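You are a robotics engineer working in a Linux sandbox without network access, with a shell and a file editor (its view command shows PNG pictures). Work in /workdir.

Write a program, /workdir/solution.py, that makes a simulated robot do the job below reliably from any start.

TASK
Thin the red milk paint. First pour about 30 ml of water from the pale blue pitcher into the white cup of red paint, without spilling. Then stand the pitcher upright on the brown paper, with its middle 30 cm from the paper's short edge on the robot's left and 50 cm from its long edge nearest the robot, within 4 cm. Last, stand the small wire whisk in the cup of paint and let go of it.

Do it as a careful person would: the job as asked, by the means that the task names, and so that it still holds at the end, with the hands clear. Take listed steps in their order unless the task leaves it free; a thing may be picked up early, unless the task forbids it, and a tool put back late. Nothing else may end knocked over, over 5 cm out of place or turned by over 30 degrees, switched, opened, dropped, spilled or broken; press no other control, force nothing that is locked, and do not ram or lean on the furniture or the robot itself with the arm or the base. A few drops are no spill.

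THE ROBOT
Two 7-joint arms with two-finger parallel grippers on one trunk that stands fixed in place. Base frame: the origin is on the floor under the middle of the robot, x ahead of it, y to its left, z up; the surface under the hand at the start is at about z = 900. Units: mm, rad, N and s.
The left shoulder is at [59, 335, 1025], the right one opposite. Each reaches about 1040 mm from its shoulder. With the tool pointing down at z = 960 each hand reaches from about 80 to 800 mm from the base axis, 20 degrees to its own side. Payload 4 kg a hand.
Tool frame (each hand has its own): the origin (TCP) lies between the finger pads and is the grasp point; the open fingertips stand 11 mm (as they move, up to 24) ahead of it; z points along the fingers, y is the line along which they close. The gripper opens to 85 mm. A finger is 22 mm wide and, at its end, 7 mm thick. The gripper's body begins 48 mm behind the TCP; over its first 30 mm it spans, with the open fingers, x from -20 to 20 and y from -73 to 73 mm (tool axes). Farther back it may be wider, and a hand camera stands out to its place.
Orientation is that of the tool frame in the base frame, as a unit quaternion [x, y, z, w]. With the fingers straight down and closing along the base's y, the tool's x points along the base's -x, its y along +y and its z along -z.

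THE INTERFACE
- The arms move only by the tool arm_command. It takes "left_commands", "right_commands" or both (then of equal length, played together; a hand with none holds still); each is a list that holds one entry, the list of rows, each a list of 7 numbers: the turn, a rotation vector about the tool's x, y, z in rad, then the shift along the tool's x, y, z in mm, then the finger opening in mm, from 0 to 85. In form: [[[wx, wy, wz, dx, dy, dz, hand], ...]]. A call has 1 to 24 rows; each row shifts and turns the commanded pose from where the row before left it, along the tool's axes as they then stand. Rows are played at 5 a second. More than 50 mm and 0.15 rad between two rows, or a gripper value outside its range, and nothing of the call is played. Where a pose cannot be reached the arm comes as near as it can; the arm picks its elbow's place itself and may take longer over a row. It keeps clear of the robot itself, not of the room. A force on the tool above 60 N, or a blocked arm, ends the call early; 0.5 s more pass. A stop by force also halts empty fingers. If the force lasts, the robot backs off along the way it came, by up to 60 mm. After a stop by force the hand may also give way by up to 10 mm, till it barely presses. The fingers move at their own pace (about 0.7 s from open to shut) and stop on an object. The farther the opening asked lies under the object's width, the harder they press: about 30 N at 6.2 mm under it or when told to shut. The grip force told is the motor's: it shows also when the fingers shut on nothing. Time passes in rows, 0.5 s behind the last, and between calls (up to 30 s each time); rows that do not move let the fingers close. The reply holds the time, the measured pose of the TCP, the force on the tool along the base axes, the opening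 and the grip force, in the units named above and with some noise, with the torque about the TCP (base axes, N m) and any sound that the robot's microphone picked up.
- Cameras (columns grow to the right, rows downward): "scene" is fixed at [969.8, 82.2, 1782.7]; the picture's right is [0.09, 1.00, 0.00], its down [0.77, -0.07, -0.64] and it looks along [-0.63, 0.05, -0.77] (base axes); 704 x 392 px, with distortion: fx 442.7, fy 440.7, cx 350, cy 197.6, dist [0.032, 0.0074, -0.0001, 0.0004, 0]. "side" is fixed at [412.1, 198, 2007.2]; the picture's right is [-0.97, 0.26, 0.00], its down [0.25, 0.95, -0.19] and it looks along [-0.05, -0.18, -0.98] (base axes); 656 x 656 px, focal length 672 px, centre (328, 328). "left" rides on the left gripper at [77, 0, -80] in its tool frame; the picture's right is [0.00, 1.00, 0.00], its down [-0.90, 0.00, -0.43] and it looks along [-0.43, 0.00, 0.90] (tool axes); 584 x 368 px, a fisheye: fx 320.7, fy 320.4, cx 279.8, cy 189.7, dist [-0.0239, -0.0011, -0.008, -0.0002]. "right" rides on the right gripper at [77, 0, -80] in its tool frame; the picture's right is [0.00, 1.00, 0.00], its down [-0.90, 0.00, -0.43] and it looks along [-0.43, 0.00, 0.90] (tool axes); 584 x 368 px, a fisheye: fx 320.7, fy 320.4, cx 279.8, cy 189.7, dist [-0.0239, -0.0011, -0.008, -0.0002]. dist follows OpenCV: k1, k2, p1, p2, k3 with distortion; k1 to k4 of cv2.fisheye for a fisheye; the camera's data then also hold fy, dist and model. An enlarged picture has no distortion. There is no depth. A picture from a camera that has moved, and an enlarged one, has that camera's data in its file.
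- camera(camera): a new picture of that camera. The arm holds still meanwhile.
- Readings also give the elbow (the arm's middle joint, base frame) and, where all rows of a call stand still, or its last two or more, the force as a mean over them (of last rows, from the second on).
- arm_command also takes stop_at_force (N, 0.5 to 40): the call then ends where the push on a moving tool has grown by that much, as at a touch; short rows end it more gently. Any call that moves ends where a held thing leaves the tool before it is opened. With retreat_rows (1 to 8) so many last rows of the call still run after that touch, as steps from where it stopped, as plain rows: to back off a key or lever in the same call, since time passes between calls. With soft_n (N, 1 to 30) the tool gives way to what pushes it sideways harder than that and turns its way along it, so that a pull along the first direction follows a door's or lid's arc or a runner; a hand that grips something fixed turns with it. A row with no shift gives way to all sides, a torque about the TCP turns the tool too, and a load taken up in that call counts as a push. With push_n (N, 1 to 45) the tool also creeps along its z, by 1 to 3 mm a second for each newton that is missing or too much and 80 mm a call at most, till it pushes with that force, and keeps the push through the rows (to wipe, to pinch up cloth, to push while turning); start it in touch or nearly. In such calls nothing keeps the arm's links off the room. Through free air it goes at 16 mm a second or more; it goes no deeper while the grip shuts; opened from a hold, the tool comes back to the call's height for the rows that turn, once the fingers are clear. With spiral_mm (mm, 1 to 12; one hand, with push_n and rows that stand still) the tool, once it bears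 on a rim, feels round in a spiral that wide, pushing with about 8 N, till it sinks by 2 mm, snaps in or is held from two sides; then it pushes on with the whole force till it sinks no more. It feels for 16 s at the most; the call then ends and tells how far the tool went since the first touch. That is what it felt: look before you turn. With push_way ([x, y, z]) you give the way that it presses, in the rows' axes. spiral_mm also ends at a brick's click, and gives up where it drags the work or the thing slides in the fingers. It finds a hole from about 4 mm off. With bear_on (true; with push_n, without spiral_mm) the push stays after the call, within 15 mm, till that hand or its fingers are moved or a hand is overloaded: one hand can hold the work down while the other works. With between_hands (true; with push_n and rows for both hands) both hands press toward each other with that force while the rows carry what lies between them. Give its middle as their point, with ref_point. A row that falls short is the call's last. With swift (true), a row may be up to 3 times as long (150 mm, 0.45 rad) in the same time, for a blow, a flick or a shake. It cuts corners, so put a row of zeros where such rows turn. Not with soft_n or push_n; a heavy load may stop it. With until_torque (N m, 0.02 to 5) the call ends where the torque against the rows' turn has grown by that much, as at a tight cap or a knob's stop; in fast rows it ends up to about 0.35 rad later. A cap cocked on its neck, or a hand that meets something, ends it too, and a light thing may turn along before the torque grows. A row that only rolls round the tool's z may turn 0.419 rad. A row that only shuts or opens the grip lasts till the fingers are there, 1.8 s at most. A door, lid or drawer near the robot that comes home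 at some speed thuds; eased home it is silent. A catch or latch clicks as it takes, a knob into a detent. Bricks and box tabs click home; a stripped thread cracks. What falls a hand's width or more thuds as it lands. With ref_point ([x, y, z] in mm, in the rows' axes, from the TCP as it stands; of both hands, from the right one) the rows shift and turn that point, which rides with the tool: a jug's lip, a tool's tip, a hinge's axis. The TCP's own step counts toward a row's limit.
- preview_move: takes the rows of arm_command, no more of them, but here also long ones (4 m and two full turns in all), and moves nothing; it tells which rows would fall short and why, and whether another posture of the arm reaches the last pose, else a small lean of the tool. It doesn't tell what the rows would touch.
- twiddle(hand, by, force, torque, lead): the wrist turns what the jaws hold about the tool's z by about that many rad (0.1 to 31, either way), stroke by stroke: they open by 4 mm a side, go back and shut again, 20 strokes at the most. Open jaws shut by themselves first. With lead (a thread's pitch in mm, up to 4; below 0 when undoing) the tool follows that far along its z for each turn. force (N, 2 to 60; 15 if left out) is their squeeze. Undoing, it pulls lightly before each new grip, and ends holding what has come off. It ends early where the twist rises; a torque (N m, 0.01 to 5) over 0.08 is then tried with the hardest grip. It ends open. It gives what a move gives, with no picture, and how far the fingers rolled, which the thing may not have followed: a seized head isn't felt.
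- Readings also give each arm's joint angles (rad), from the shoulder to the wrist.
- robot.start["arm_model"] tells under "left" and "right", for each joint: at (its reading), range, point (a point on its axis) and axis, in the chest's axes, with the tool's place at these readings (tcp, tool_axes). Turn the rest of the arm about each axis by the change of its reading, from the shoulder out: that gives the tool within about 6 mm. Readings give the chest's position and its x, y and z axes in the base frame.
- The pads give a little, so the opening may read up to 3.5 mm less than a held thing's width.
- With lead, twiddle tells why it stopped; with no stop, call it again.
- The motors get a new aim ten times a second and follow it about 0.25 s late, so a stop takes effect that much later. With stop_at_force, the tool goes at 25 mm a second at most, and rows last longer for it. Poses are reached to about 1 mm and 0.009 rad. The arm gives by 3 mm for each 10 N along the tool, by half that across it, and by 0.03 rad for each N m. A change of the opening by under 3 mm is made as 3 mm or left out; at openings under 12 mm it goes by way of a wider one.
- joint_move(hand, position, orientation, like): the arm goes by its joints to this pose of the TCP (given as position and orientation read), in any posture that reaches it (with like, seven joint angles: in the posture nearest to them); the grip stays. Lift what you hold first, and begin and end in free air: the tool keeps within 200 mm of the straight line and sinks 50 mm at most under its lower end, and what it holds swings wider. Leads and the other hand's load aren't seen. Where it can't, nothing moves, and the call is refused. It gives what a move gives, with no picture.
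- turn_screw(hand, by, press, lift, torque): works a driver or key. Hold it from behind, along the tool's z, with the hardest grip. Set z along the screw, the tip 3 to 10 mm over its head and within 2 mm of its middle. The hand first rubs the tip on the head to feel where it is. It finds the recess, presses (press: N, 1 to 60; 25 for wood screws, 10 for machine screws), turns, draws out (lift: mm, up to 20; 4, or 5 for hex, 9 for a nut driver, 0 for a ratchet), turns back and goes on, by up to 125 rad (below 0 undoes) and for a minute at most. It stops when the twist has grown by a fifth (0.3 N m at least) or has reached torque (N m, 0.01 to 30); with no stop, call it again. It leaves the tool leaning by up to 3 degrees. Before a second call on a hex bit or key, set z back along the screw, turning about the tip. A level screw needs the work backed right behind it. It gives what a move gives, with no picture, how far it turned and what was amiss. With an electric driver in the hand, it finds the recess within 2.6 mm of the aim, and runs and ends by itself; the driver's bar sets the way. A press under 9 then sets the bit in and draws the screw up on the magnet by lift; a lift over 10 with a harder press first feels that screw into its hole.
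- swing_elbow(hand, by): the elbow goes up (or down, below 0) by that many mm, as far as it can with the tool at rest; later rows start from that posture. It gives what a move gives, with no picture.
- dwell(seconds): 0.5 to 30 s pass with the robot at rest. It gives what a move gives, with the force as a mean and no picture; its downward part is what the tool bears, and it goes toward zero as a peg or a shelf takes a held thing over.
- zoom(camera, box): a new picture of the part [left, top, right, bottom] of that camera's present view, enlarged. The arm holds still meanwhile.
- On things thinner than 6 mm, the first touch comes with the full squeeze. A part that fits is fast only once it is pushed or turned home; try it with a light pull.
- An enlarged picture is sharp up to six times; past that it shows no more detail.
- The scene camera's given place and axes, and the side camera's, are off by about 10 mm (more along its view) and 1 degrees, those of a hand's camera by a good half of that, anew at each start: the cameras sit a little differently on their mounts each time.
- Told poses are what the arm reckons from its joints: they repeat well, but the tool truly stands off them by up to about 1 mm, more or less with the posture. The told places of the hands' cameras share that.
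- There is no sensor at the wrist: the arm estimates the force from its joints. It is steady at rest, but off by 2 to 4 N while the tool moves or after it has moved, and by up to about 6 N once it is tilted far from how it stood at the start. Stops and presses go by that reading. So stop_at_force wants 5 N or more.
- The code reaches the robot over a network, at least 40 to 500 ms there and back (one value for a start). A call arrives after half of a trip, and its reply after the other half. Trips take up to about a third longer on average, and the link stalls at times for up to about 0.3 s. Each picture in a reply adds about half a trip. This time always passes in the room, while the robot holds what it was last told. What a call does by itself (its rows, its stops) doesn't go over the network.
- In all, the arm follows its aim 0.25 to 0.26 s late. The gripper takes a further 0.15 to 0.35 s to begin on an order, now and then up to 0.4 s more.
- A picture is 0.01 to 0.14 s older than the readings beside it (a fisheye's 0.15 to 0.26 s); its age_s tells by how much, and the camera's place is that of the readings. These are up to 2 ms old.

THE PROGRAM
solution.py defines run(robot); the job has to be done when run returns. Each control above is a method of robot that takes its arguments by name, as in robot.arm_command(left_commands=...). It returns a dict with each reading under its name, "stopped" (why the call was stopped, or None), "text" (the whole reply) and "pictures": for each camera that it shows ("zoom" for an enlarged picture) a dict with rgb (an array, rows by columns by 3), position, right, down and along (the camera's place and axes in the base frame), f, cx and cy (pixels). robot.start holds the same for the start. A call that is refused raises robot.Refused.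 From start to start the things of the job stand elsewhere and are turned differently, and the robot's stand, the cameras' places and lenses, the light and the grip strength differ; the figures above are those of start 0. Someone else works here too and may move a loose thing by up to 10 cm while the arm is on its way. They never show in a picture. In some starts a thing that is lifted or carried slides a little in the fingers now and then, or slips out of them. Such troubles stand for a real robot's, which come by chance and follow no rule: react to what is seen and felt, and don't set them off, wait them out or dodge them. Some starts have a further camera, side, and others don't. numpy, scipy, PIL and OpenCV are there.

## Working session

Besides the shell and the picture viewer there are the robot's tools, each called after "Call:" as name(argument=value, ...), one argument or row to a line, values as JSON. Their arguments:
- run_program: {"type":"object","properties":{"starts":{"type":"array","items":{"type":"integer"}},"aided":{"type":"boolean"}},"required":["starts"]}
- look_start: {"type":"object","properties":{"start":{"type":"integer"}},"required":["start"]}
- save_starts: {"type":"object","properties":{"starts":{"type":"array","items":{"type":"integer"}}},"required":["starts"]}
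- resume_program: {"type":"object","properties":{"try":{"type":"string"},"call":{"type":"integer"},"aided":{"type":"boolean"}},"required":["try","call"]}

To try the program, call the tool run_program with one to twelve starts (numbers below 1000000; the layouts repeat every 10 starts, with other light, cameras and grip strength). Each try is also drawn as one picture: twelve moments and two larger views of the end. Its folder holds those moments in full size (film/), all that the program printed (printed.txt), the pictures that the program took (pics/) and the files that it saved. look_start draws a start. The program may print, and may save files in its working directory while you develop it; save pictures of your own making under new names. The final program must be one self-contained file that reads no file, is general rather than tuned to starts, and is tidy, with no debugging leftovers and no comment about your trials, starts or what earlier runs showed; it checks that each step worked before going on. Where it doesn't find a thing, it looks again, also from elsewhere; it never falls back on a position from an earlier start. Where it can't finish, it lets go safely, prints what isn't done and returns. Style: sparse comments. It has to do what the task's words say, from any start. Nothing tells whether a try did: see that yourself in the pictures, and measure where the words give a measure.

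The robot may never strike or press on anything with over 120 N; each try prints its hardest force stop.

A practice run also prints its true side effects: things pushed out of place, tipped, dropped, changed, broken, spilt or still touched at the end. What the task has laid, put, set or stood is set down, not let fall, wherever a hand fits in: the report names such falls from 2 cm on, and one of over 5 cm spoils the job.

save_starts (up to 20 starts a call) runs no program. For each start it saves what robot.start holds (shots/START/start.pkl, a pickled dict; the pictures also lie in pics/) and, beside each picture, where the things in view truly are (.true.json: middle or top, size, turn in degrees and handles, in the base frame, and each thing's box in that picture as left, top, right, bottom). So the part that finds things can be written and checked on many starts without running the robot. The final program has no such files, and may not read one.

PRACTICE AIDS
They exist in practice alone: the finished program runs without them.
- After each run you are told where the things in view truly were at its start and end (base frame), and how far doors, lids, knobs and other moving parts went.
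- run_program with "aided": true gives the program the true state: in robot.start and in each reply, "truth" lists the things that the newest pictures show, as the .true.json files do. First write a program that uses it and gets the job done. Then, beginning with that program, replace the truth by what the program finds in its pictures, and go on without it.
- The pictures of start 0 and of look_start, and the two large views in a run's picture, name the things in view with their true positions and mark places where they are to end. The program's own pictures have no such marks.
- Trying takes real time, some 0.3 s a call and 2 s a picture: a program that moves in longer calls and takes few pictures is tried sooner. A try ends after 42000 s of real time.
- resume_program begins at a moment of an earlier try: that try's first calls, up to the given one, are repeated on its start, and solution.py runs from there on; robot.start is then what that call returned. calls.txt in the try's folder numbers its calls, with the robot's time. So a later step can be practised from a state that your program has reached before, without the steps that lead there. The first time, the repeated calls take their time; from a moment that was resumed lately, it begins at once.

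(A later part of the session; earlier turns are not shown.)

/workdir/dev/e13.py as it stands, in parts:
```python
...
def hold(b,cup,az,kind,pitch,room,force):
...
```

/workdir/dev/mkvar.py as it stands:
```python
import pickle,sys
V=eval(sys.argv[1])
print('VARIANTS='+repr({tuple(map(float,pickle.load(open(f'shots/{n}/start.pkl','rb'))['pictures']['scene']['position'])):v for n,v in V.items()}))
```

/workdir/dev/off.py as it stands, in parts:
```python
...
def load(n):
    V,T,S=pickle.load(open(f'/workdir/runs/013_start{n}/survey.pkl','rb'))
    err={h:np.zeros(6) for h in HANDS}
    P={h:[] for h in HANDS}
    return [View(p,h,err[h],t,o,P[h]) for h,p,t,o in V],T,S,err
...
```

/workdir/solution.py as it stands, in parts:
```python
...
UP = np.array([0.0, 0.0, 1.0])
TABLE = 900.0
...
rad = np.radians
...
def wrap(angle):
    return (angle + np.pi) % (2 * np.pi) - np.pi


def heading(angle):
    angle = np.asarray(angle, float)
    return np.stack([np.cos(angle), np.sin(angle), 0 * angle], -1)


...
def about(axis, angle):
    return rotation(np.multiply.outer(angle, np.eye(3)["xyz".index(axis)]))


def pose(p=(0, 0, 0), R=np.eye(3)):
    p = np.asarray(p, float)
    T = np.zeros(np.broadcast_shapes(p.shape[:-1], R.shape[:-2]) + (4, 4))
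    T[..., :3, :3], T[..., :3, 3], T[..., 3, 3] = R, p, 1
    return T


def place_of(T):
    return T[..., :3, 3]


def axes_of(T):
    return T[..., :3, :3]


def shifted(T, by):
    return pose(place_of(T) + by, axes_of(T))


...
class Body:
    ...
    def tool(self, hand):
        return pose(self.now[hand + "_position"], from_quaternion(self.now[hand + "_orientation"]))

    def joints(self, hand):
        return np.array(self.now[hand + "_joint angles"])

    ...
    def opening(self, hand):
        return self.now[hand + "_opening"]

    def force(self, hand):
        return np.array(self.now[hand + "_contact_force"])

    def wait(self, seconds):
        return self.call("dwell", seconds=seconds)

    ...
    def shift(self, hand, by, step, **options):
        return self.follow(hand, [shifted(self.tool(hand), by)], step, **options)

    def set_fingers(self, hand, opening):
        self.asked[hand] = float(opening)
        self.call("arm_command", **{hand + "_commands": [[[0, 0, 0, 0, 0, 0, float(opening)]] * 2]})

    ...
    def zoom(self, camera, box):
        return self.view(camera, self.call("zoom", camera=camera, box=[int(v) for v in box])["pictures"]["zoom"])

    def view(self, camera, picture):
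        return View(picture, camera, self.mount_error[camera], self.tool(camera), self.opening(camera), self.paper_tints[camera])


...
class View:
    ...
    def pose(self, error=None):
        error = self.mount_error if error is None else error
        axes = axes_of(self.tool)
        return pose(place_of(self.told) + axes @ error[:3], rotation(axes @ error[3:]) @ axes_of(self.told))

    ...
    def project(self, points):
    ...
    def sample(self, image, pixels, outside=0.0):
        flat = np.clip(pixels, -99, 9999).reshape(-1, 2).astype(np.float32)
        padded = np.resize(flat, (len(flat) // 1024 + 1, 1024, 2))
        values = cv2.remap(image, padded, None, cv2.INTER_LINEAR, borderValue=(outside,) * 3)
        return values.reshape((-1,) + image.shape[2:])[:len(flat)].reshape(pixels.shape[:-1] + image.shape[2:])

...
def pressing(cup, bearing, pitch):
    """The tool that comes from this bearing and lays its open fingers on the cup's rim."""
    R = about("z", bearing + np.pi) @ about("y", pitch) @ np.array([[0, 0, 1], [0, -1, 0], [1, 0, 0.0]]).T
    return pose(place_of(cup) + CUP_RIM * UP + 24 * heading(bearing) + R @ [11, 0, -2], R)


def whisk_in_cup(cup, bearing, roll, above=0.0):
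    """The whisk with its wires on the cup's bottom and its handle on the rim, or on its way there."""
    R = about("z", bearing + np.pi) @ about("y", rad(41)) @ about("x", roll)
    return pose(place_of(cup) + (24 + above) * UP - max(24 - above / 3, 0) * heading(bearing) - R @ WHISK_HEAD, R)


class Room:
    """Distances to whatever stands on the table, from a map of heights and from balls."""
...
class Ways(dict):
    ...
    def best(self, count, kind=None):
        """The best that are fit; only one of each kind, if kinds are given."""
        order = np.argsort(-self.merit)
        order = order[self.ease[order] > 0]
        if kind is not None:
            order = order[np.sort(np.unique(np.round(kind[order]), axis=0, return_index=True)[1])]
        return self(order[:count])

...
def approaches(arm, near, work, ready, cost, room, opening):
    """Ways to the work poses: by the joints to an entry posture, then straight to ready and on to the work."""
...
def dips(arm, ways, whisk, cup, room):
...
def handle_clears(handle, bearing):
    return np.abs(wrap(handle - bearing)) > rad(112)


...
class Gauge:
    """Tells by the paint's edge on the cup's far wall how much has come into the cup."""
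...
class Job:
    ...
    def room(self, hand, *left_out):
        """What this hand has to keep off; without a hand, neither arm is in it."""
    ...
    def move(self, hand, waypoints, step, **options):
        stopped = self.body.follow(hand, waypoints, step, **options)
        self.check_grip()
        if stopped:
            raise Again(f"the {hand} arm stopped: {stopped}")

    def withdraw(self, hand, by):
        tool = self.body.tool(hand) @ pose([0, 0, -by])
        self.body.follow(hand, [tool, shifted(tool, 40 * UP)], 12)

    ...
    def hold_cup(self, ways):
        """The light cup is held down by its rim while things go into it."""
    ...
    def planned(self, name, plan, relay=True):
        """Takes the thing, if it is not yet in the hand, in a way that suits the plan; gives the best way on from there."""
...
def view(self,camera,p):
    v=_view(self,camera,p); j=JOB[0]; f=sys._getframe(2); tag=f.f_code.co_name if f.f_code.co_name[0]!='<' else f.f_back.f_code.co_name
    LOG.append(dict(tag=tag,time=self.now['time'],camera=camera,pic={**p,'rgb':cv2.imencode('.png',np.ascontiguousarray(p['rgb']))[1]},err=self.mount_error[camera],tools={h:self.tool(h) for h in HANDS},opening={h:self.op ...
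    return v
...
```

```bash
cd /workdir; cat > dev/x0.py <<'E'

import pickle,sys,time,traceback,base64,zlib,os
np.set_printoptions(linewidth=200,suppress=True,precision=2)
D=lambda a:np.round(np.degrees(wrap(np.array(a)))).astype(int)
TRUTH={}; LOG=[]; JOB=[]; LAST=[0,0]
_call=Body.call
def call(self,name,**a):
    r=_call(self,name,**a)
    for t in r.get('truth',[]) or []: TRUTH[t['name']]=t
    if r.get('stopped'): print('STOP',name,str(r['stopped'])[:80])
    if TRUTH['paint cup']['tilt']>5: raise SystemExit
    return r
Body.call=call
def say(*a):
    t=JOB[0].body.now['time']; r=time.time(); print('%5.1f [%.0f/%.1f]'%(t,r-LAST[1],t-LAST[0]),*a); LAST[:]=t,r
Job.confirm=lambda s,h,n:None
def profile(view,cup,facing,lo,hi):
    h=np.arange(lo,hi,.05); d=heading(facing[:,None]+rad(np.linspace(-4,4,15)))
    p=place_of(cup)+d[:,:,None]*(43+.11*h)[:,None]+h[:,None]*UP
    rgb=view.sample(view.rgb,view.project(p)).mean(1)+4; return h,np.log(rgb[...,1]/rgb[...,0])
class Fine:
    def __init__(s,j):
        s.j=j; s.g=Gauge(j.body,j.holder,j.at['cup'],j.hold.bearing); s.z0=None; s.read()
    def read(s):
        g=s.g; v=s.j.body.zoom(g.hand,g.box); LOG.append((s.j.body.now['time'],'gauge',cv2.imencode('.png',v.rgb.astype(np.uint8))[1])); z=[]
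        for f,b in zip(g.facing,g.base):
            h,p=profile(v,g.cup,np.array([f]),b-4,b+4); d=ndimage.gaussian_filter1d(p[0],8,order=1,mode='nearest'); w=np.maximum(d-.5*d.max(),0); z.append(w@h/w.sum())
        z=np.array(z)
        if s.z0 is None: s.z0=z
        d=(z-s.z0)*6.9; return '%.1f~%.1f'%(np.median(d),np.median(np.abs(d-np.median(d))))
def stain(j,tag):
    p=j.body.call('camera',camera='scene')['pictures']['scene']; LOG.append((j.body.now['time'],tag,cv2.imencode('.png',np.ascontiguousarray(p['rgb']))[1]))
def setup(robot):
    for t in robot.start['truth']: TRUTH[t['name']]=t
    j=Job(robot); JOB.append(j); LAST[1]=time.time()
    if 'side' in robot.start['pictures']: j.body.call('camera',camera='side')
    j.fixed=Room(np.frombuffer(zlib.decompress(base64.b64decode(HMAP)),np.uint8).reshape(92,150)*1.0)
    j.at={k:np.array(v) for k,v in AT.items()}; j.at['cup']=pose(np.r_[TRUTH['paint cup']['centre'][:2],TABLE]); w=TRUTH['mini whisk']
    j.at['whisk']=pose(np.r_[w['centre'][:2],908.2]-36.5*heading(rad(w['yaw'])),about('z',rad(w['yaw']))@about('y',-rad(4.5)))
    j.at['pitcher']=jug_true(); j.stand=np.array(STAND)
    return j
def jug_true():
    t=TRUTH['pale blue pitcher']; y=rad(t['yaw']); return pose(np.r_[t['centre'][:2],TABLE]+19.6*heading(y),about('z',y))
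def one_hold(j,bearing,pitch):
    arm=j.body.arms[j.holder]; b=rad(np.array([bearing],float)); p=rad(np.array([pitch],float)); work=pressing(j.at['cup'],b,p)
    w=approaches(arm,j.body.joints(j.holder),work,shifted(work,70*UP+50*heading(b)),p,j.room(None,'cup'),85); w.update(bearing=b[w.index],pitch=p[w.index]); return w.best(20)
def run(robot):
    T0=time.time(); out=sys.stdout; sys.stdout=open('out.txt','w',buffering=1)
    try:
        V=dict(DEFAULT); V.update(VARIANTS[tuple(robot.start['pictures']['scene']['position'])]); print(VARIANTS[tuple(robot.start['pictures']['scene']['position'])]); experiment(setup(robot),V)
    except BaseException: traceback.print_exc(file=sys.stdout)
    finally:
        print('end real %.1f min'%((time.time()-T0)/60),os.getcwd()); sys.stdout=out; pickle.dump(LOG,open('log.pkl','wb'))
E
cat > dev/x1.py <<'E'
DEFAULT=dict(force=19,pitch=8,lean=0,bear=True,bearing=-120,release='old',touches=4)
def bear(j,force,lean,rows=4):
    b=j.body; h=j.holder; way=-UP*np.cos(lean)-heading(j.hold.bearing)*np.sin(lean)
    b.call('arm_command',**{h+'_commands':[[[0,0,0,0,0,0,b.asked[h]]]*rows]},push_n=float(np.clip(force-j.f0@way,1,45)),push_way=(way@axes_of(b.tool(h))).tolist(),bear_on=True)
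def state(j):
    f=j.body.force(j.holder)-j.f0; c=TRUTH['paint cup']; return 'F r%.0f t%.0f z%.0f z=%.1f cup %d,%d/%d'%(f@heading(j.hold.bearing),f@heading(j.hold.bearing+np.pi/2),f[2],j.body.tool(j.holder)[2,3],*c['centre'][:2],c['yaw'])
def experiment(j,V):
    b=j.body; lean=rad(V['lean']); stain(j,'start')
    def press():
        j.f0=b.force(j.holder); j.fine=Fine(j); say('over')
        for _ in range(24):
            f=(b.force(j.holder)-j.f0)[2]
            if f>V['force']-2: break
            b.shift(j.holder,-1.5*UP-(f>4)*heading(j.hold.bearing)*np.tan(lean)*1.5,2)
        say('pressed',state(j))
        if V['bear']: bear(j,V['force'],lean); b.wait(1); say('bear',state(j))
    j.press=press
    j.hold_cup(one_hold(j,V['bearing'],V['pitch']))
    def plan(ways,whisk):
        ways=dips(b.arms['left'],ways,whisk,j.at['cup'],j.room('left','whisk')); return ways(handle_clears(ways.handle,j.hold.bearing))
    way=j.planned('whisk',plan); stain(j,'taken'); say('whisk',D(way.handle),D(way.roll),b.opening('left'))
    j.move('left',way.path[:-1]@j.grip,22); fine=Fine(j); say('ready',state(j))
    at=lambda above: whisk_in_cup(j.at['cup'],way.handle,way.roll,above)@j.grip
    for k in range(V['touches']):
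        j.move('left',[at(31)],10); a=fine.read(); j.move('left',[at(60)],10); b.wait(4); say('touch',a,fine.read(),state(j)); stain(j,'touch')
    j.move('left',[at(0)],6); b.wait(4); say('dip',fine.read(),state(j)); stain(j,'dip')
    j.held=None; b.set_fingers('left',25); j.withdraw('left',70); b.wait(4); say('let go',fine.read(),state(j)); b.wait(10); say('waited',fine.read()); stain(j,'let go')
    if V['release']=='fade':
        for f in(12,7,3): bear(j,f,lean,8); say('fade',state(j))
    b.shift(j.holder,14*UP,1 if V['release']!='slow' else .4); say('lifted',state(j)); b.wait(5); say('end',state(j)); stain(j,'end')
E
cat > dev/xb.sh <<'E'
#!/bin/sh
# xb.sh layout experiment.py variants
cd /workdir; cat src/[a-e]*.py dev/x0.py $2 > solution.py
python - "$1" >> solution.py <<'P'
import pickle,sys,zlib,base64,numpy as np
at,stand,H=pickle.load(open('/workdir/dev/rooms2.pkl','rb'))[100+int(sys.argv[1])]
print('AT=',{k:v.tolist() for k,v in at.items()}); print('STAND=',stand.tolist()); print('HMAP=',base64.b64encode(zlib.compress(H.astype(np.uint8).tobytes())))
P
python dev/mkvar.py "$3" >> solution.py; python -m py_compile solution.py
E
chmod +x dev/xb.sh; dev/xb.sh 2 dev/x1.py "{2:{},12:dict(pitch=16,release='fade'),22:dict(force=30,release='fade'),32:dict(force=40,release='slow'),42:dict(force=13,release='slow'),52:dict(lean=12,release='fade'),62:dict(force=30,lean=12,release='slow'),72:dict(bear=False),82:dict(force=30,bear=False,release='slow'),92:dict(pitch=28),102:dict(lean=-10,release='fade'),112:dict(bearing=-80,pitch=16,release='slow')}"
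```

```text
(no output)
```

Call:
run_program(
  starts=[2,12,22,32,42,52,62,72,82,92,102,112],
  aided=true,
)

```text
start 2: the program ran to its end; ended at 118 s after 75 calls; force stops 0; side effects: spilled 6 ml, which were soaked up; picture: runs/032_start2/film.png
truly, at the start (base frame, mm): pale blue pitcher middle [535.0, 141.0, 978.0], turned -105.0 degrees; paint cup middle [521.0, -184.0, 938.0], turned 108.0 degrees; papered table top top [540.0, -400.0, 900.0], turned -90.0 degrees; mini whisk middle [316.0, -99.0, 912.0], turned -6.0 degrees; bottle cap middle [326.0, 223.0, 1030.0], turned -28.0 degrees; bonding agent bottle middle [326.0, 223.0, 967.0], turned -28.0 degrees; used measuring scoop middle [356.0, 131.0, 918.0], turned -90.0 degrees; two-inch paint brush middle [405.0, -43.0, 907.0], turned 4.0 degrees
truly, at the end (base frame, mm): pale blue pitcher middle [535.0, 141.0, 978.0], turned -105.0 degrees; paint cup middle [521.0, -187.0, 938.0], turned 109.0 degrees; papered table top top [540.0, -400.0, 900.0], turned -90.0 degrees; mini whisk middle [545.0, -188.0, 960.0], turned -179.0 degrees; two-inch paint brush middle [405.0, -43.0, 907.0], turned 4.0 degrees; kraft paper sheet middle [534.0, -416.0, 900.0], its own corners [[172.0, 310.0, 900.0], [166.0, -1140.0, 900.0], [887.0, -1144.0, 900.0], [887.0, 335.0, 900.0]], 100% lying open; half-painted board middle [504.0, -525.0, 910.0], turned -21.0 degrees; used measuring scoop middle [356.0, 131.0, 918.0], turned -90.0 degrees; bottle cap middle [325.0, 222.0, 1030.0], turned -28.0 degrees

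start 12: the program ran to its end; ended at 126 s after 79 calls; force stops 0; side effects: spilled 6 ml, which were soaked up; picture: runs/032_start12/film.png
truly, at the start (base frame, mm): pale blue pitcher middle [535.0, 141.0, 978.0], turned -105.0 degrees; paint cup middle [521.0, -184.0, 938.0], turned 108.0 degrees; papered table top top [540.0, -400.0, 900.0], turned -90.0 degrees; mini whisk middle [316.0, -99.0, 912.0], turned -6.0 degrees; bottle cap middle [326.0, 223.0, 1030.0], turned -28.0 degrees; bonding agent bottle middle [326.0, 223.0, 967.0], turned -28.0 degrees; used measuring scoop middle [356.0, 131.0, 918.0], turned -90.0 degrees; two-inch paint brush middle [405.0, -43.0, 907.0], turned 4.0 degrees; kraft paper sheet middle [534.0, -416.0, 900.0], its own corners [[172.0, 311.0, 900.0], [165.0, -1139.0, 900.0], [887.0, -1144.0, 900.0], [888.0, 335.0, 900.0]], 100% lying open; half-painted board middle [504.0, -525.0, 910.0], turned -21.0 degrees
truly, at the end (base frame, mm): pale blue pitcher middle [535.0, 141.0, 978.0], turned -105.0 degrees; paint cup middle [520.0, -184.0, 938.0], turned 108.0 degrees; papered table top top [540.0, -400.0, 900.0], turned -90.0 degrees; mini whisk middle [544.0, -187.0, 960.0], turned 180.0 degrees; two-inch paint brush middle [405.0, -43.0, 907.0], turned 4.0 degrees; kraft paper sheet middle [534.0, -416.0, 900.0], its own corners [[172.0, 311.0, 900.0], [165.0, -1139.0, 900.0], [887.0, -1144.0, 900.0], [888.0, 335.0, 900.0]], 100% lying open; half-painted board middle [504.0, -525.0, 910.0], turned -21.0 degrees; used measuring scoop middle [356.0, 131.0, 918.0], turned -90.0 degrees; bottle cap middle [326.0, 223.0, 1030.0], turned -28.0 degrees

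start 22: the program ran to its end; ended at 126 s after 82 calls; force stops 0; side effects: spilled 7 ml, which were soaked up; picture: runs/032_start22/film.png
truly, at the start (base frame, mm): pale blue pitcher middle [535.0, 141.0, 978.0], turned -105.0 degrees; paint cup middle [521.0, -184.0, 938.0], turned 108.0 degrees; papered table top top [540.0, -400.0, 900.0], turned -90.0 degrees; mini whisk middle [316.0, -99.0, 912.0], turned -6.0 degrees; bottle cap middle [326.0, 223.0, 1030.0], turned -28.0 degrees; bonding agent bottle middle [326.0, 223.0, 967.0], turned -28.0 degrees; used measuring scoop middle [356.0, 131.0, 918.0], turned -90.0 degrees; two-inch paint brush middle [405.0, -43.0, 907.0], turned 4.0 degrees; kraft paper sheet middle [534.0, -416.0, 900.0], its own corners [[172.0, 311.0, 900.0], [165.0, -1139.0, 900.0], [887.0, -1144.0, 900.0], [888.0, 335.0, 900.0]], 100% lying open
truly, at the end (base frame, mm): pale blue pitcher middle [534.0, 140.0, 978.0], turned -105.0 degrees; paint cup middle [522.0, -184.0, 938.0], turned 107.0 degrees; papered table top top [540.0, -400.0, 900.0], turned -90.0 degrees; mini whisk middle [545.0, -187.0, 960.0], turned 178.0 degrees; two-inch paint brush middle [405.0, -44.0, 907.0], turned 4.0 degrees; kraft paper sheet middle [534.0, -416.0, 900.0], its own corners [[171.0, 310.0, 900.0], [166.0, -1140.0, 900.0], [887.0, -1144.0, 900.0], [887.0, 336.0, 900.0]], 100% lying open; half-painted board middle [504.0, -524.0, 910.0], turned -21.0 degrees; used measuring scoop middle [356.0, 130.0, 918.0], turned -90.0 degrees; bottle cap middle [325.0, 222.0, 1030.0], turned -28.0 degrees

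start 32: the program ran to its end; ended at 136 s after 84 calls; force stops 0; side effects: spilled 6 ml, which were soaked up; paint cup is still touched; picture: runs/032_start32/film.png
truly, at the start (base frame, mm): pale blue pitcher middle [535.0, 141.0, 978.0], turned -105.0 degrees; paint cup middle [521.0, -184.0, 938.0], turned 108.0 degrees; papered table top top [540.0, -400.0, 900.0], turned -90.0 degrees; mini whisk middle [316.0, -99.0, 912.0], turned -6.0 degrees; bottle cap middle [326.0, 223.0, 1030.0], turned -28.0 degrees; bonding agent bottle middle [326.0, 223.0, 967.0], turned -28.0 degrees; used measuring scoop middle [356.0, 131.0, 918.0], turned -90.0 degrees; two-inch paint brush middle [405.0, -43.0, 907.0], turned 4.0 degrees; kraft paper sheet middle [534.0, -416.0, 900.0], its own corners [[172.0, 311.0, 900.0], [165.0, -1139.0, 900.0], [887.0, -1144.0, 900.0], [888.0, 335.0, 900.0]], 100% lying open
truly, at the end (base frame, mm): pale blue pitcher middle [535.0, 141.0, 978.0], turned -105.0 degrees; paint cup middle [522.0, -184.0, 938.0], turned 107.0 degrees; papered table top top [540.0, -400.0, 900.0], turned -90.0 degrees; mini whisk middle [545.0, -186.0, 960.0], turned 179.0 degrees; two-inch paint brush middle [405.0, -43.0, 907.0], turned 4.0 degrees; kraft paper sheet middle [534.0, -416.0, 900.0], its own corners [[172.0, 310.0, 900.0], [165.0, -1139.0, 900.0], [887.0, -1144.0, 900.0], [888.0, 335.0, 900.0]], 100% lying open; half-painted board middle [504.0, -525.0, 910.0], turned -21.0 degrees; used measuring scoop middle [356.0, 131.0, 918.0], turned -90.0 degrees; bottle cap middle [325.0, 222.0, 1030.0], turned -28.0 degrees

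start 42: the program ran to its end; ended at 123 s after 75 calls; force stops 0; side effects: spilled 6 ml, which were soaked up; picture: runs/032_start42/film.png
truly, at the start (base frame, mm): pale blue pitcher middle [535.0, 141.0, 978.0], turned -105.0 degrees; paint cup middle [521.0, -184.0, 938.0], turned 108.0 degrees; papered table top top [540.0, -400.0, 900.0], turned -90.0 degrees; mini whisk middle [316.0, -99.0, 912.0], turned -6.0 degrees; bottle cap middle [326.0, 223.0, 1030.0], turned -28.0 degrees; bonding agent bottle middle [326.0, 223.0, 967.0], turned -28.0 degrees; used measuring scoop middle [356.0, 131.0, 918.0], turned -90.0 degrees; two-inch paint brush middle [405.0, -43.0, 907.0], turned 4.0 degrees; kraft paper sheet middle [534.0, -416.0, 900.0], its own corners [[172.0, 311.0, 900.0], [165.0, -1139.0, 900.0], [887.0, -1144.0, 900.0], [888.0, 335.0, 900.0]], 100% lying open
truly, at the end (base frame, mm): pale blue pitcher middle [535.0, 141.0, 978.0], turned -105.0 degrees; paint cup middle [516.0, -187.0, 938.0], turned 107.0 degrees; papered table top top [540.0, -400.0, 900.0], turned -90.0 degrees; mini whisk middle [540.0, -194.0, 960.0], turned 170.0 degrees; two-inch paint brush middle [405.0, -43.0, 907.0], turned 4.0 degrees; kraft paper sheet middle [534.0, -416.0, 900.0], its own corners [[172.0, 311.0, 900.0], [165.0, -1139.0, 900.0], [887.0, -1144.0, 900.0], [888.0, 335.0, 900.0]], 100% lying open; half-painted board middle [504.0, -524.0, 910.0], turned -21.0 degrees; used measuring scoop middle [356.0, 131.0, 918.0], turned -90.0 degrees; bottle cap middle [326.0, 223.0, 1030.0], turned -28.0 degrees

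start 52: the program ran to its end; ended at 152 s after 76 calls; force stops 0; side effects: spilled 7 ml, which were soaked up; picture: runs/032_start52/film.png
truly, at the start (base frame, mm): pale blue pitcher middle [535.0, 141.0, 978.0], turned -105.0 degrees; paint cup middle [521.0, -184.0, 938.0], turned 108.0 degrees; papered table top top [540.0, -400.0, 900.0], turned -90.0 degrees; mini whisk middle [316.0, -99.0, 912.0], turned -6.0 degrees; bottle cap middle [326.0, 223.0, 1030.0], turned -28.0 degrees; bonding agent bottle middle [326.0, 223.0, 967.0], turned -28.0 degrees; used measuring scoop middle [356.0, 131.0, 918.0], turned -90.0 degrees; two-inch paint brush middle [405.0, -43.0, 907.0], turned 4.0 degrees; kraft paper sheet middle [534.0, -416.0, 900.0], its own corners [[172.0, 311.0, 900.0], [165.0, -1139.0, 900.0], [887.0, -1144.0, 900.0], [888.0, 335.0, 900.0]], 100% lying open; half-painted board middle [504.0, -525.0, 910.0], turned -21.0 degrees
truly, at the end (base frame, mm): pale blue pitcher middle [535.0, 141.0, 978.0], turned -105.0 degrees; paint cup middle [522.0, -185.0, 938.0], turned 107.0 degrees; papered table top top [540.0, -400.0, 900.0], turned -90.0 degrees; mini whisk middle [546.0, -188.0, 960.0], turned 177.0 degrees; two-inch paint brush middle [405.0, -43.0, 907.0], turned 4.0 degrees; kraft paper sheet middle [534.0, -416.0, 900.0], its own corners [[172.0, 310.0, 900.0], [165.0, -1139.0, 900.0], [887.0, -1144.0, 900.0], [888.0, 335.0, 900.0]], 100% lying open; half-painted board middle [504.0, -525.0, 910.0], turned -21.0 degrees; used measuring scoop middle [356.0, 131.0, 918.0], turned -90.0 degrees; bottle cap middle [326.0, 222.0, 1030.0], turned -28.0 degrees

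start 62: the program ran to its end; ended at 138 s after 80 calls; force stops 0; side effects: spilled 6 ml, which were soaked up; picture: runs/032_start62/film.png
truly, at the start (base frame, mm): pale blue pitcher middle [535.0, 141.0, 978.0], turned -105.0 degrees; paint cup middle [521.0, -184.0, 938.0], turned 108.0 degrees; papered table top top [540.0, -400.0, 900.0], turned -90.0 degrees; mini whisk middle [316.0, -99.0, 912.0], turned -6.0 degrees; white mixing cup middle [280.0, 495.0, 938.0], turned -90.0 degrees; kitchen scale tare button middle [238.0, 629.0, 919.0], slid to -0.0 (shut 0.0, open 2.0); powder spoon middle [475.0, 600.0, 909.0], turned -87.0 degrees; kitchen scale middle [320.0, 690.0, 909.0], turned -86.0 degrees; two-inch paint brush middle [405.0, -43.0, 907.0], turned 4.0 degrees; bottle cap middle [326.0, 223.0, 1030.0], turned -28.0 degrees; yellow mixing cup middle [580.0, 500.0, 938.0], turned -90.0 degrees; mixer switch middle [424.0, 822.0, 933.0], slid to 0.0 (shut 0.0, open 12.0); bonding agent bottle middle [326.0, 223.0, 967.0], turned -28.0 degrees; powder tub middle [590.0, 710.0, 943.0], turned -55.0 degrees; cordless paint mixer middle [423.0, 822.0, 915.0], turned -90.0 degrees; used measuring scoop middle [356.0, 131.0, 918.0], turned -90.0 degrees
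truly, at the end (base frame, mm): pale blue pitcher middle [535.0, 141.0, 978.0], turned -105.0 degrees; paint cup middle [522.0, -183.0, 938.0], turned 108.0 degrees; papered table top top [540.0, -400.0, 900.0], turned -90.0 degrees; mini whisk middle [547.0, -188.0, 961.0], turned -178.0 degrees; two-inch paint brush middle [405.0, -43.0, 907.0], turned 4.0 degrees; kraft paper sheet middle [534.0, -416.0, 900.0], its own corners [[172.0, 310.0, 900.0], [165.0, -1139.0, 900.0], [887.0, -1144.0, 900.0], [888.0, 335.0, 900.0]], 100% lying open; half-painted board middle [504.0, -524.0, 910.0], turned -21.0 degrees; used measuring scoop middle [356.0, 131.0, 918.0], turned -90.0 degrees; bottle cap middle [325.0, 223.0, 1030.0], turned -28.0 degrees; bonding agent bottle middle [326.0, 223.0, 967.0], turned -28.0 degrees
truly, parts that move: kitchen scale tare button slides from 0 (shut) to 2 (open) mm: -0 at the start, -0 to -0 on the way, -0 at the end; mixer switch slides from 0 (shut) to 12 (open) mm: 0 at the start, 0 to 0 on the way, 0 at the end

start 72: the program ran to its end; ended at 118 s after 72 calls; force stops 0; side effects: spilled 5 ml, which were soaked up; picture: runs/032_start72/film.png
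truly, at the start (base frame, mm): pale blue pitcher middle [535.0, 141.0, 978.0], turned -105.0 degrees; paint cup middle [521.0, -184.0, 938.0], turned 108.0 degrees; papered table top top [540.0, -400.0, 900.0], turned -90.0 degrees; mini whisk middle [316.0, -99.0, 912.0], turned -6.0 degrees; bottle cap middle [326.0, 223.0, 1030.0], turned -28.0 degrees; used measuring scoop middle [356.0, 131.0, 918.0], turned -90.0 degrees; bonding agent bottle middle [326.0, 223.0, 967.0], turned -28.0 degrees; two-inch paint brush middle [405.0, -43.0, 907.0], turned 4.0 degrees
truly, at the end (base frame, mm): pale blue pitcher middle [535.0, 140.0, 978.0], turned -105.0 degrees; paint cup middle [521.0, -185.0, 938.0], turned 108.0 degrees; papered table top top [540.0, -400.0, 900.0], turned -90.0 degrees; mini whisk middle [544.0, -188.0, 960.0], turned 179.0 degrees; two-inch paint brush middle [405.0, -44.0, 907.0], turned 4.0 degrees; kraft paper sheet middle [534.0, -416.0, 900.0], its own corners [[172.0, 310.0, 900.0], [165.0, -1140.0, 900.0], [887.0, -1144.0, 900.0], [887.0, 335.0, 900.0]], 100% lying open; half-painted board middle [504.0, -525.0, 910.0], turned -21.0 degrees; used measuring scoop middle [356.0, 131.0, 918.0], turned -90.0 degrees; bottle cap middle [325.0, 222.0, 1030.0], turned -28.0 degrees

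start 82: the program ran to its end; ended at 140 s after 78 calls; force stops 0; side effects: spilled 7 ml, which were soaked up; paint cup is still touched; picture: runs/032_start82/film.png
truly, at the start (base frame, mm): pale blue pitcher middle [535.0, 141.0, 978.0], turned -105.0 degrees; paint cup middle [521.0, -184.0, 938.0], turned 108.0 degrees; papered table top top [540.0, -400.0, 900.0], turned -90.0 degrees; mini whisk middle [316.0, -99.0, 912.0], turned -6.0 degrees; bottle cap middle [326.0, 223.0, 1030.0], turned -28.0 degrees; bonding agent bottle middle [326.0, 223.0, 967.0], turned -28.0 degrees; used measuring scoop middle [356.0, 131.0, 918.0], turned -90.0 degrees; two-inch paint brush middle [405.0, -43.0, 907.0], turned 4.0 degrees; kraft paper sheet middle [534.0, -416.0, 900.0], its own corners [[172.0, 311.0, 900.0], [165.0, -1139.0, 900.0], [887.0, -1144.0, 900.0], [888.0, 335.0, 900.0]], 100% lying open
truly, at the end (base frame, mm): pale blue pitcher middle [534.0, 140.0, 978.0], turned -105.0 degrees; paint cup middle [522.0, -183.0, 938.0], turned 108.0 degrees; papered table top top [540.0, -400.0, 900.0], turned -90.0 degrees; mini whisk middle [545.0, -185.0, 960.0], turned 180.0 degrees; two-inch paint brush middle [405.0, -44.0, 907.0], turned 4.0 degrees; kraft paper sheet middle [534.0, -416.0, 900.0], its own corners [[171.0, 310.0, 900.0], [165.0, -1139.0, 900.0], [887.0, -1144.0, 900.0], [887.0, 336.0, 900.0]], 100% lying open; half-painted board middle [504.0, -524.0, 910.0], turned -21.0 degrees; used measuring scoop middle [356.0, 131.0, 918.0], turned -90.0 degrees; bottle cap middle [325.0, 222.0, 1030.0], turned -28.0 degrees

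start 92: the program ran to its end; ended at 125 s after 75 calls; force stops 0; side effects: spilled 7 ml, which were soaked up; picture: runs/032_start92/film.png
truly, at the start (base frame, mm): pale blue pitcher middle [535.0, 141.0, 978.0], turned -105.0 degrees; paint cup middle [521.0, -184.0, 938.0], turned 108.0 degrees; papered table top top [540.0, -400.0, 900.0], turned -90.0 degrees; mini whisk middle [316.0, -99.0, 912.0], turned -6.0 degrees; bottle cap middle [326.0, 223.0, 1030.0], turned -28.0 degrees; bonding agent bottle middle [326.0, 223.0, 967.0], turned -28.0 degrees; used measuring scoop middle [356.0, 131.0, 918.0], turned -90.0 degrees; two-inch paint brush middle [405.0, -43.0, 907.0], turned 4.0 degrees; kraft paper sheet middle [534.0, -416.0, 900.0], its own corners [[172.0, 311.0, 900.0], [165.0, -1139.0, 900.0], [887.0, -1144.0, 900.0], [888.0, 335.0, 900.0]], 100% lying open
truly, at the end (base frame, mm): pale blue pitcher middle [533.0, 139.0, 978.0], turned -104.0 degrees; paint cup middle [519.0, -187.0, 938.0], turned 107.0 degrees; papered table top top [540.0, -400.0, 900.0], turned -90.0 degrees; mini whisk middle [543.0, -188.0, 960.0], turned -180.0 degrees; two-inch paint brush middle [405.0, -44.0, 907.0], turned 4.0 degrees; kraft paper sheet middle [533.0, -417.0, 901.0], its own corners [[169.0, 306.0, 900.0], [165.0, -1139.0, 900.0], [887.0, -1144.0, 900.0], [885.0, 336.0, 900.0]], 100% lying open; half-painted board middle [504.0, -525.0, 910.0], turned -21.0 degrees; used measuring scoop middle [355.0, 128.0, 918.0], turned -90.0 degrees; bottle cap middle [323.0, 220.0, 1030.0], turned -28.0 degrees
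solution.py:1559: RuntimeWarning: invalid value encountered in scalar divide
  h,p=profile(v,g.cup,np.array([f]),b-4,b+4); d=ndimage.gaussian_filter1d(p[0],8,order=1,mode='nearest'); w=np.maximum(d-.5*d.max(),0); z.append(w@h/w.sum())

start 102: the program ran to its end; ended at 123 s after 79 calls; force stops 0; side effects: spilled 6 ml, which were soaked up; picture: runs/032_start102/film.png
truly, at the start (base frame, mm): pale blue pitcher middle [535.0, 141.0, 978.0], turned -105.0 degrees; paint cup middle [521.0, -184.0, 938.0], turned 108.0 degrees; papered table top top [540.0, -400.0, 900.0], turned -90.0 degrees; mini whisk middle [316.0, -99.0, 912.0], turned -6.0 degrees; bottle cap middle [326.0, 223.0, 1030.0], turned -28.0 degrees; bonding agent bottle middle [326.0, 223.0, 967.0], turned -28.0 degrees; used measuring scoop middle [356.0, 131.0, 918.0], turned -90.0 degrees; two-inch paint brush middle [405.0, -43.0, 907.0], turned 4.0 degrees; kraft paper sheet middle [534.0, -416.0, 900.0], its own corners [[172.0, 311.0, 900.0], [165.0, -1139.0, 900.0], [887.0, -1144.0, 900.0], [888.0, 335.0, 900.0]], 100% lying open
truly, at the end (base frame, mm): pale blue pitcher middle [534.0, 140.0, 978.0], turned -104.0 degrees; paint cup middle [521.0, -185.0, 938.0], turned 108.0 degrees; papered table top top [540.0, -400.0, 900.0], turned -90.0 degrees; mini whisk middle [546.0, -189.0, 960.0], turned -177.0 degrees; two-inch paint brush middle [405.0, -44.0, 907.0], turned 4.0 degrees; kraft paper sheet middle [534.0, -416.0, 901.0], its own corners [[170.0, 308.0, 900.0], [165.0, -1139.0, 900.0], [887.0, -1144.0, 900.0], [886.0, 336.0, 900.0]], 100% lying open; half-painted board middle [504.0, -525.0, 910.0], turned -21.0 degrees; used measuring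 scoop middle [355.0, 129.0, 918.0], turned -90.0 degrees; bottle cap middle [324.0, 221.0, 1030.0], turned -28.0 degrees

start 112: the program ran to its end; ended at 127 s after 74 calls; force stops 0; side effects: spilled 7 ml, which were soaked up; picture: runs/032_start112/film.png
truly, at the start (base frame, mm): pale blue pitcher middle [535.0, 141.0, 978.0], turned -105.0 degrees; paint cup middle [521.0, -184.0, 938.0], turned 108.0 degrees; papered table top top [540.0, -400.0, 900.0], turned -90.0 degrees; mini whisk middle [316.0, -99.0, 912.0], turned -6.0 degrees; bottle cap middle [326.0, 223.0, 1030.0], turned -28.0 degrees; bonding agent bottle middle [326.0, 223.0, 967.0], turned -28.0 degrees; used measuring scoop middle [356.0, 131.0, 918.0], turned -90.0 degrees; two-inch paint brush middle [405.0, -43.0, 907.0], turned 4.0 degrees; kraft paper sheet middle [534.0, -416.0, 900.0], its own corners [[172.0, 311.0, 900.0], [165.0, -1139.0, 900.0], [887.0, -1144.0, 900.0], [888.0, 335.0, 900.0]], 100% lying open
truly, at the end (base frame, mm): pale blue pitcher middle [535.0, 141.0, 978.0], turned -105.0 degrees; paint cup middle [523.0, -184.0, 938.0], turned 108.0 degrees; papered table top top [540.0, -400.0, 900.0], turned -90.0 degrees; mini whisk middle [500.0, -178.0, 959.0], turned -15.0 degrees; two-inch paint brush middle [405.0, -44.0, 907.0], turned 4.0 degrees; kraft paper sheet middle [534.0, -416.0, 900.0], its own corners [[171.0, 310.0, 900.0], [165.0, -1139.0, 900.0], [887.0, -1144.0, 900.0], [887.0, 336.0, 900.0]], 100% lying open; half-painted board middle [504.0, -524.0, 910.0], turned -21.0 degrees; used measuring scoop middle [356.0, 130.0, 918.0], turned -90.0 degrees; bottle cap middle [325.0, 222.0, 1030.0], turned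 -28.0 degrees; bonding agent bottle middle [325.0, 222.0, 967.0], turned -28.0 degrees
```

```bash
cd /workdir; for s in 2 12 22 32 42 52 62 72 82 92 102 112; do echo "== $s"; cat runs/032_start$s/out.txt | sed 's/ cup .*//' | cut -c1-110; done
```

```text
== 2
{}
 18.2 [17/18.2] over
 24.5 [8/6.3] pressed F r-0 t-1 z17 z=985.7
 27.4 [3/2.9] bear F r1 t-2 z18 z=985.8
 41.0 [42/13.6] whisk 0 25 10.0
 50.4 [17/9.4] ready F r-0 t-1 z19 z=986.3
 58.0 [22/7.6] touch -5.2~7.3 -0.7~0.1 F r-1 t-1 z19 z=986.3
 65.6 [23/7.6] touch -5.8~8.9 -1.6~0.3 F r-0 t-1 z19 z=986.3
 73.2 [24/7.6] touch -6.9~2.2 -2.2~0.4 F r-0 t-1 z19 z=986.3
 81.0 [24/7.8] touch -6.7~7.0 -2.7~0.3 F r-0 t-1 z19 z=986.3
 88.5 [65/7.5] dip -6.8~1.2 F r-0 t-1 z20 z=986.3
 98.1 [57/9.6] let go -8.8~0.9 F r0 t-2 z20 z=986.3
108.8 [39/10.7] waited -8.8~1.0
112.5 [49/3.7] lifted F r-2 t0 z1 z=992.3
118.1 [5/5.6] end F r-2 t1 z1 z=992.1
end real 6.6 min /workdir/runs/032_start2
== 12
{'pitch': 16, 'release': 'fade'}
 18.5 [19/18.5] over
 25.7 [9/7.2] pressed F r1 t-0 z19 z=985.7
 28.6 [4/2.9] bear F r1 t-0 z19 z=985.5
STOP arm_command stopped in row 10 (left hand): the force on the tool changed by as much as was a
 43.5 [54/14.9] whisk 0 25 10.0
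 52.7 [16/9.2] ready F r-0 t0 z20 z=985.9
 60.3 [22/7.6] touch -4.5~0.3 -0.5~0.4 F r-0 t0 z20 z=985.9
 67.8 [35/7.5] touch -5.0~0.5 -5.2~0.2 F r-0 t0 z20 z=985.9
 75.4 [39/7.6] touch -6.7~0.5 -5.5~0.4 F r-1 t1 z20 z=985.9
 83.3 [27/7.9] touch -6.9~0.6 -3.1~0.4 F r-0 t1 z19 z=985.8
 90.8 [58/7.5] dip -7.0~0.3 F r-0 t1 z19 z=985.8
 99.6 [50/8.8] let go -8.0~0.5 F r-0 t1 z20 z=985.8
110.3 [44/10.7] waited -7.9~0.3
112.8 [22/2.5] fade F r1 t1 z13 z=985.8
115.0 [12/2.2] fade F r0 t1 z6 z=986.1
117.1 [10/2.1] fade F r-0 t1 z3 z=986.3
120.6 [10/3.5] lifted F r-0 t1 z-1 z=999.3
126.2 [5/5.6] end F r-1 t1 z-1 z=999.2
end real 7.3 min /workdir/runs/032_start12
== 22
{'force': 30, 'release': 'fade'}
 14.8 [16/14.8] over
 24.5 [13/9.7] pressed F r-1 t-2 z29 z=985.6
 27.4 [3/2.9] bear F r-1 t-2 z30 z=985.7
 42.0 [54/14.6] whisk 0 25 9.9
 52.2 [17/10.2] ready F r-3 t-1 z32 z=986.8
 60.1 [23/7.9] touch -4.9~3.0 -0.6~0.4 F r-3 t-0 z32 z=986.8
 67.6 [24/7.5] touch -6.1~7.0 -1.1~0.3 F r-3 t-0 z32 z=986.8
 75.2 [37/7.6] touch -6.4~1.3 -4.6~0.7 F r-3 t-0 z32 z=986.8
 82.7 [41/7.5] touch -6.7~1.2 -5.5~0.4 F r-3 t-0 z32 z=986.8
 90.2 [60/7.5] dip -8.3~0.5 F r-3 t-0 z32 z=986.8
 99.0 [59/8.8] let go -8.9~0.4 F r-3 t-1 z32 z=986.8
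109.7 [34/10.7] waited -9.2~0.5
112.1 [26/2.4] fade F r-3 t1 z12 z=987.1
114.2 [29/2.1] fade F r-1 t1 z6 z=987.2
116.4 [19/2.2] fade F r-2 t1 z2 z=987.3
120.0 [8/3.6] lifted F r-0 t1 z-4 z=999.3
125.5 [4/5.5] end F r-0 t1 z-4 z=999.2
end real 7.8 min /workdir/runs/032_start22
== 32
{'force': 40, 'release': 'slow'}
 16.0 [17/16.0] over
 30.4 [19/14.4] pressed F r-4 t-1 z43 z=985.4
 33.4 [3/3.0] bear F r-4 t-2 z41 z=985.6
STOP arm_command stopped in row 11 (left hand): the force on the tool changed by as much as was a
 49.1 [51/15.7] whisk 0 25 9.9
 58.8 [17/9.7] ready F r-5 t-0 z40 z=986.2
 67.9 [24/9.1] touch -5.1~0.2 -0.9~0.3 F r-5 t-0 z40 z=986.2
 76.2 [25/8.3] touch -6.0~1.2 -1.3~0.3 F r-5 t0 z40 z=986.2
 84.6 [25/8.4] touch -6.8~0.3 -2.0~0.3 F r-5 t0 z40 z=986.2
 93.0 [27/8.4] touch -6.4~0.4 -2.3~0.2 F r-5 t-0 z40 z=986.2
101.0 [66/8.0] dip -7.4~0.3 F r-5 t-0 z40 z=986.2
110.2 [62/9.2] let go -7.4~0.3 F r-5 t-0 z39 z=986.2
121.0 [45/10.8] waited -7.9~0.4
130.1 [78/9.1] lifted F r1 t0 z8 z=986.7
135.7 [19/5.6] end F r1 t0 z8 z=986.6
end real 8.0 min /workdir/runs/032_start32
== 42
{'force': 13, 'release': 'slow'}
 14.9 [15/14.9] over
 20.7 [8/5.8] pressed F r-0 t1 z12 z=986.1
 23.6 [3/2.9] bear F r0 t1 z13 z=986.3
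STOP arm_command stopped in row 11 (left hand): the force on the tool changed by as much as was a
 39.8 [45/16.2] whisk 0 25 10.1
 49.1 [16/9.3] ready F r-0 t1 z14 z=986.6
 57.3 [33/8.2] touch -5.3~1.2 -4.1~0.2 F r0 t1 z14 z=986.6
 65.2 [46/7.9] touch -11.6~3.7 -4.7~0.9 F r0 t2 z14 z=986.6
 73.0 [52/7.8] touch -12.5~2.6 -5.3~0.7 F r0 t2 z14 z=986.6
 80.8 [39/7.8] touch -7.8~1.5 -3.8~0.3 F r0 t1 z14 z=986.6
 88.4 [69/7.6] dip -8.9~0.7 F r0 t2 z14 z=986.6
 97.9 [46/9.5] let go -9.5~0.7 F r0 t2 z14 z=986.6
108.6 [29/10.7] waited -9.7~0.4
117.4 [41/8.8] lifted F r-1 t0 z-1 z=996.5
123.0 [5/5.6] end F r-1 t1 z-1 z=996.4
end real 7.5 min /workdir/runs/032_start42
== 52
{'lean': 12, 'release': 'fade'}
 13.4 [15/13.4] over
 25.9 [17/12.5] pressed F r3 t0 z20 z=986.0
 29.5 [4/3.6] bear F r2 t0 z18 z=986.2
 46.7 [52/17.2] whisk 0 25 9.9
 57.4 [20/10.7] ready F r2 t0 z17 z=986.2
 68.4 [34/11.0] touch -5.8~2.4 -4.1~0.7 F r2 t0 z17 z=986.3
 78.9 [27/10.5] touch -6.9~1.7 -1.6~0.7 F r2 t0 z17 z=986.2
 89.5 [41/10.6] touch -7.0~6.5 -6.8~0.6 F r2 t0 z17 z=986.2
100.1 [43/10.6] touch -8.5~1.6 -7.0~0.4 F r2 t1 z17 z=986.2
109.8 [71/9.7] dip -8.7~0.5 F r2 t1 z17 z=986.2
120.9 [49/11.1] let go -9.7~0.4 F r3 t1 z19 z=986.2
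132.5 [31/11.6] waited -9.6~0.4
136.4 [20/3.9] fade F r1 t1 z12 z=986.3
139.0 [19/2.6] fade F r1 t1 z8 z=986.4
141.6 [31/2.6] fade F r1 t0 z2 z=986.6
145.5 [9/3.9] lifted F r1 t0 z-2 z=998.6
151.4 [4/5.9] end F r1 t0 z-2 z=998.5
end real 8.2 min /workdir/runs/032_start52
== 62
{'force': 30, 'lean': 12, 'release': 'slow'}
 16.4 [16/16.4] over
 27.7 [14/11.3] pressed F r6 t-1 z32 z=985.9
 30.9 [4/3.2] bear F r5 t0 z28 z=986.1
 48.0 [58/17.1] whisk 0 50 9.9
 58.2 [19/10.2] ready F r3 t-0 z31 z=986.3
 67.7 [24/9.5] touch 1.9~7.6 -0.6~0.1 F r3 t-0 z31 z=986.3
 76.9 [27/9.2] touch -6.1~8.9 -1.7~0.2 F r3 t-0 z31 z=986.3
 85.4 [28/8.5] touch -7.1~12.7 -1.6~0.2 F r3 t-0 z31 z=986.2
 94.0 [28/8.6] touch 2.6~10.8 -2.3~0.2 F r3 t0 z30 z=986.2
102.1 [61/8.1] dip -7.7~1.2 F r3 t-0 z30 z=986.3
111.5 [54/9.4] let go -7.8~1.0 F r3 t-0 z30 z=986.2
122.4 [36/10.9] waited -7.6~1.1
131.5 [47/9.1] lifted F r1 t1 z1 z=988.9
137.2 [5/5.7] end F r1 t1 z1 z=988.9
end real 7.0 min /workdir/runs/032_start62
== 72
{'bear': False}
 15.6 [15/15.6] over
 21.7 [9/6.1] pressed F r-1 t-1 z18 z=987.9
 36.2 [47/14.5] whisk 0 25 9.9
 46.4 [15/10.2] ready F r-1 t-1 z20 z=988.7
 55.1 [24/8.7] touch -5.6~1.2 -0.5~0.6 F r-2 t-1 z20 z=988.7
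 63.2 [24/8.1] touch -6.0~1.2 -1.3~0.2 F r-2 t-1 z20 z=988.7
 71.3 [25/8.1] touch -6.3~1.3 -1.8~0.4 F r-2 t-1 z20 z=988.7
 79.4 [25/8.1] touch -6.3~1.1 -2.7~0.7 F r-2 t-1 z20 z=988.7
 87.8 [78/8.4] dip -8.9~0.6 F r-1 t-1 z21 z=988.7
 97.0 [58/9.2] let go -9.5~0.5 F r-0 t-2 z20 z=988.7
107.8 [26/10.8] waited -9.7~0.3
111.8 [19/4.0] lifted F r-1 t-1 z-2 z=994.0
117.4 [5/5.6] end F r-1 t-2 z-2 z=993.9
end real 6.2 min /workdir/runs/032_start72
== 82
{'force': 30, 'bear': False, 'release': 'slow'}
 17.0 [18/17.0] over
 29.4 [14/12.4] pressed F r2 t-1 z29 z=985.5
 46.0 [60/16.6] whisk 0 25 9.9
 56.0 [19/10.0] ready F r0 t0 z33 z=986.2
 66.0 [26/10.0] touch -6.6~1.4 -1.5~0.2 F r0 t0 z34 z=986.2
 75.0 [26/9.0] touch -6.5~2.0 -1.7~0.3 F r0 t-0 z34 z=986.2
 84.2 [27/9.2] touch -7.2~1.2 -2.3~0.2 F r0 t-0 z33 z=986.2
 94.6 [30/10.4] touch -8.0~2.0 -2.8~0.5 F r0 t-0 z33 z=986.2
103.0 [69/8.4] dip -8.1~0.4 F r0 t-0 z33 z=986.2
112.9 [60/9.9] let go -9.3~0.3 F r0 t0 z33 z=986.2
124.0 [22/11.1] waited -8.5~0.3
133.4 [45/9.4] lifted F r1 t1 z-1 z=986.9
139.2 [37/5.8] end F r1 t0 z-0 z=987.2
end real 7.6 min /workdir/runs/032_start82
== 92
{'pitch': 28}
 10.8 [13/10.8] over
 21.4 [37/10.6] pressed F r-2 t-0 z19 z=983.1
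 24.6 [4/3.2] bear F r-1 t-0 z18 z=983.3
STOP arm_command stopped in row 1 (left hand): the held thing left the tool; the commanded pose i
 40.4 [65/15.8] whisk 0 25 10.1
 51.6 [23/11.2] ready F r-1 t0 z20 z=983.6
 60.0 [25/8.4] touch -5.2~1.5 -0.7~0.5 F r-1 t0 z20 z=983.6
 68.6 [27/8.6] touch -4.6~1.9 -0.7~0.7 F r-2 t0 z20 z=983.6
 77.3 [29/8.7] touch 0.4~6.7 -0.5~1.7 F r-2 t0 z20 z=983.8
 86.0 [28/8.7] touch -6.3~0.8 -1.9~0.8 F r-2 t0 z20 z=983.8
 94.4 [69/8.4] dip -6.9~1.6 F r-2 t0 z20 z=983.8
104.0 [61/9.6] let go -7.0~1.2 F r-2 t-0 z19 z=983.8
115.0 [47/11.0] waited nan~nan
119.2 [24/4.2] lifted F r0 t-0 z-2 z=988.7
124.9 [5/5.7] end F r0 t-0 z-2 z=988.5
end real 7.6 min /workdir/runs/032_start92
== 102
{'lean': -10, 'release': 'fade'}
 15.1 [16/15.1] over
 22.2 [9/7.1] pressed F r-2 t-1 z19 z=985.6
 25.1 [3/2.9] bear F r-2 t-1 z18 z=985.8
STOP arm_command stopped in row 1 (left hand): the held thing left the tool; the commanded pose i
 39.9 [52/14.8] whisk 0 25 9.9
 49.3 [15/9.4] ready F r-2 t0 z20 z=986.3
 56.8 [21/7.5] touch -9.8~5.6 -0.2~0.2 F r-3 t0 z20 z=986.3
 64.4 [24/7.6] touch -6.2~10.5 -1.1~0.2 F r-3 t0 z20 z=986.3
 72.1 [25/7.7] touch -6.5~1.7 -2.2~0.5 F r-3 t0 z20 z=986.3
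 79.9 [24/7.8] touch -6.8~5.4 -2.2~0.5 F r-3 t0 z20 z=986.3
 87.5 [50/7.6] dip -6.9~0.6 F r-3 t0 z20 z=986.3
 96.4 [66/8.9] let go -7.8~0.4 F r-2 t0 z20 z=986.3
107.1 [39/10.7] waited -8.1~0.5
109.5 [9/2.4] fade F r0 t-0 z13 z=986.4
111.6 [17/2.1] fade F r0 t-0 z5 z=986.5
113.9 [9/2.3] fade F r0 t0 z3 z=986.6
117.5 [6/3.6] lifted F r0 t1 z-1 z=999.4
123.0 [5/5.5] end F r0 t1 z-1 z=999.4
end real 6.5 min /workdir/runs/032_start102
== 112
{'bearing': -80, 'pitch': 16, 'release': 'slow'}
 10.7 [12/10.7] over
 21.1 [16/10.4] pressed F r-1 t0 z18 z=985.4
 24.4 [4/3.3] bear F r-0 t-0 z19 z=985.3
 40.3 [58/15.9] whisk 165 -50 10.0
 45.5 [11/5.2] ready F r-1 t1 z19 z=985.7
 54.7 [38/9.2] touch -3.3~1.8 -2.9~1.7 F r-1 t1 z19 z=985.6
 63.9 [27/9.2] touch -5.5~2.9 -0.1~1.4 F r-1 t1 z19 z=985.6
 72.8 [41/8.9] touch -3.9~4.0 -5.5~4.8 F r-1 t1 z18 z=985.6
 82.0 [40/9.2] touch -6.2~1.3 -6.7~5.8 F r-2 t0 z19 z=985.6
 90.5 [68/8.5] dip -6.9~1.2 F r-1 t0 z18 z=985.6
100.4 [59/9.9] let go -8.9~2.6 F r-1 t0 z18 z=985.6
111.5 [47/11.1] waited -8.5~2.7
120.9 [52/9.4] lifted F r-3 t0 z-3 z=990.9
126.7 [5/5.8] end F r-3 t0 z-3 z=990.8
end real 8.0 min /workdir/runs/032_start112
```

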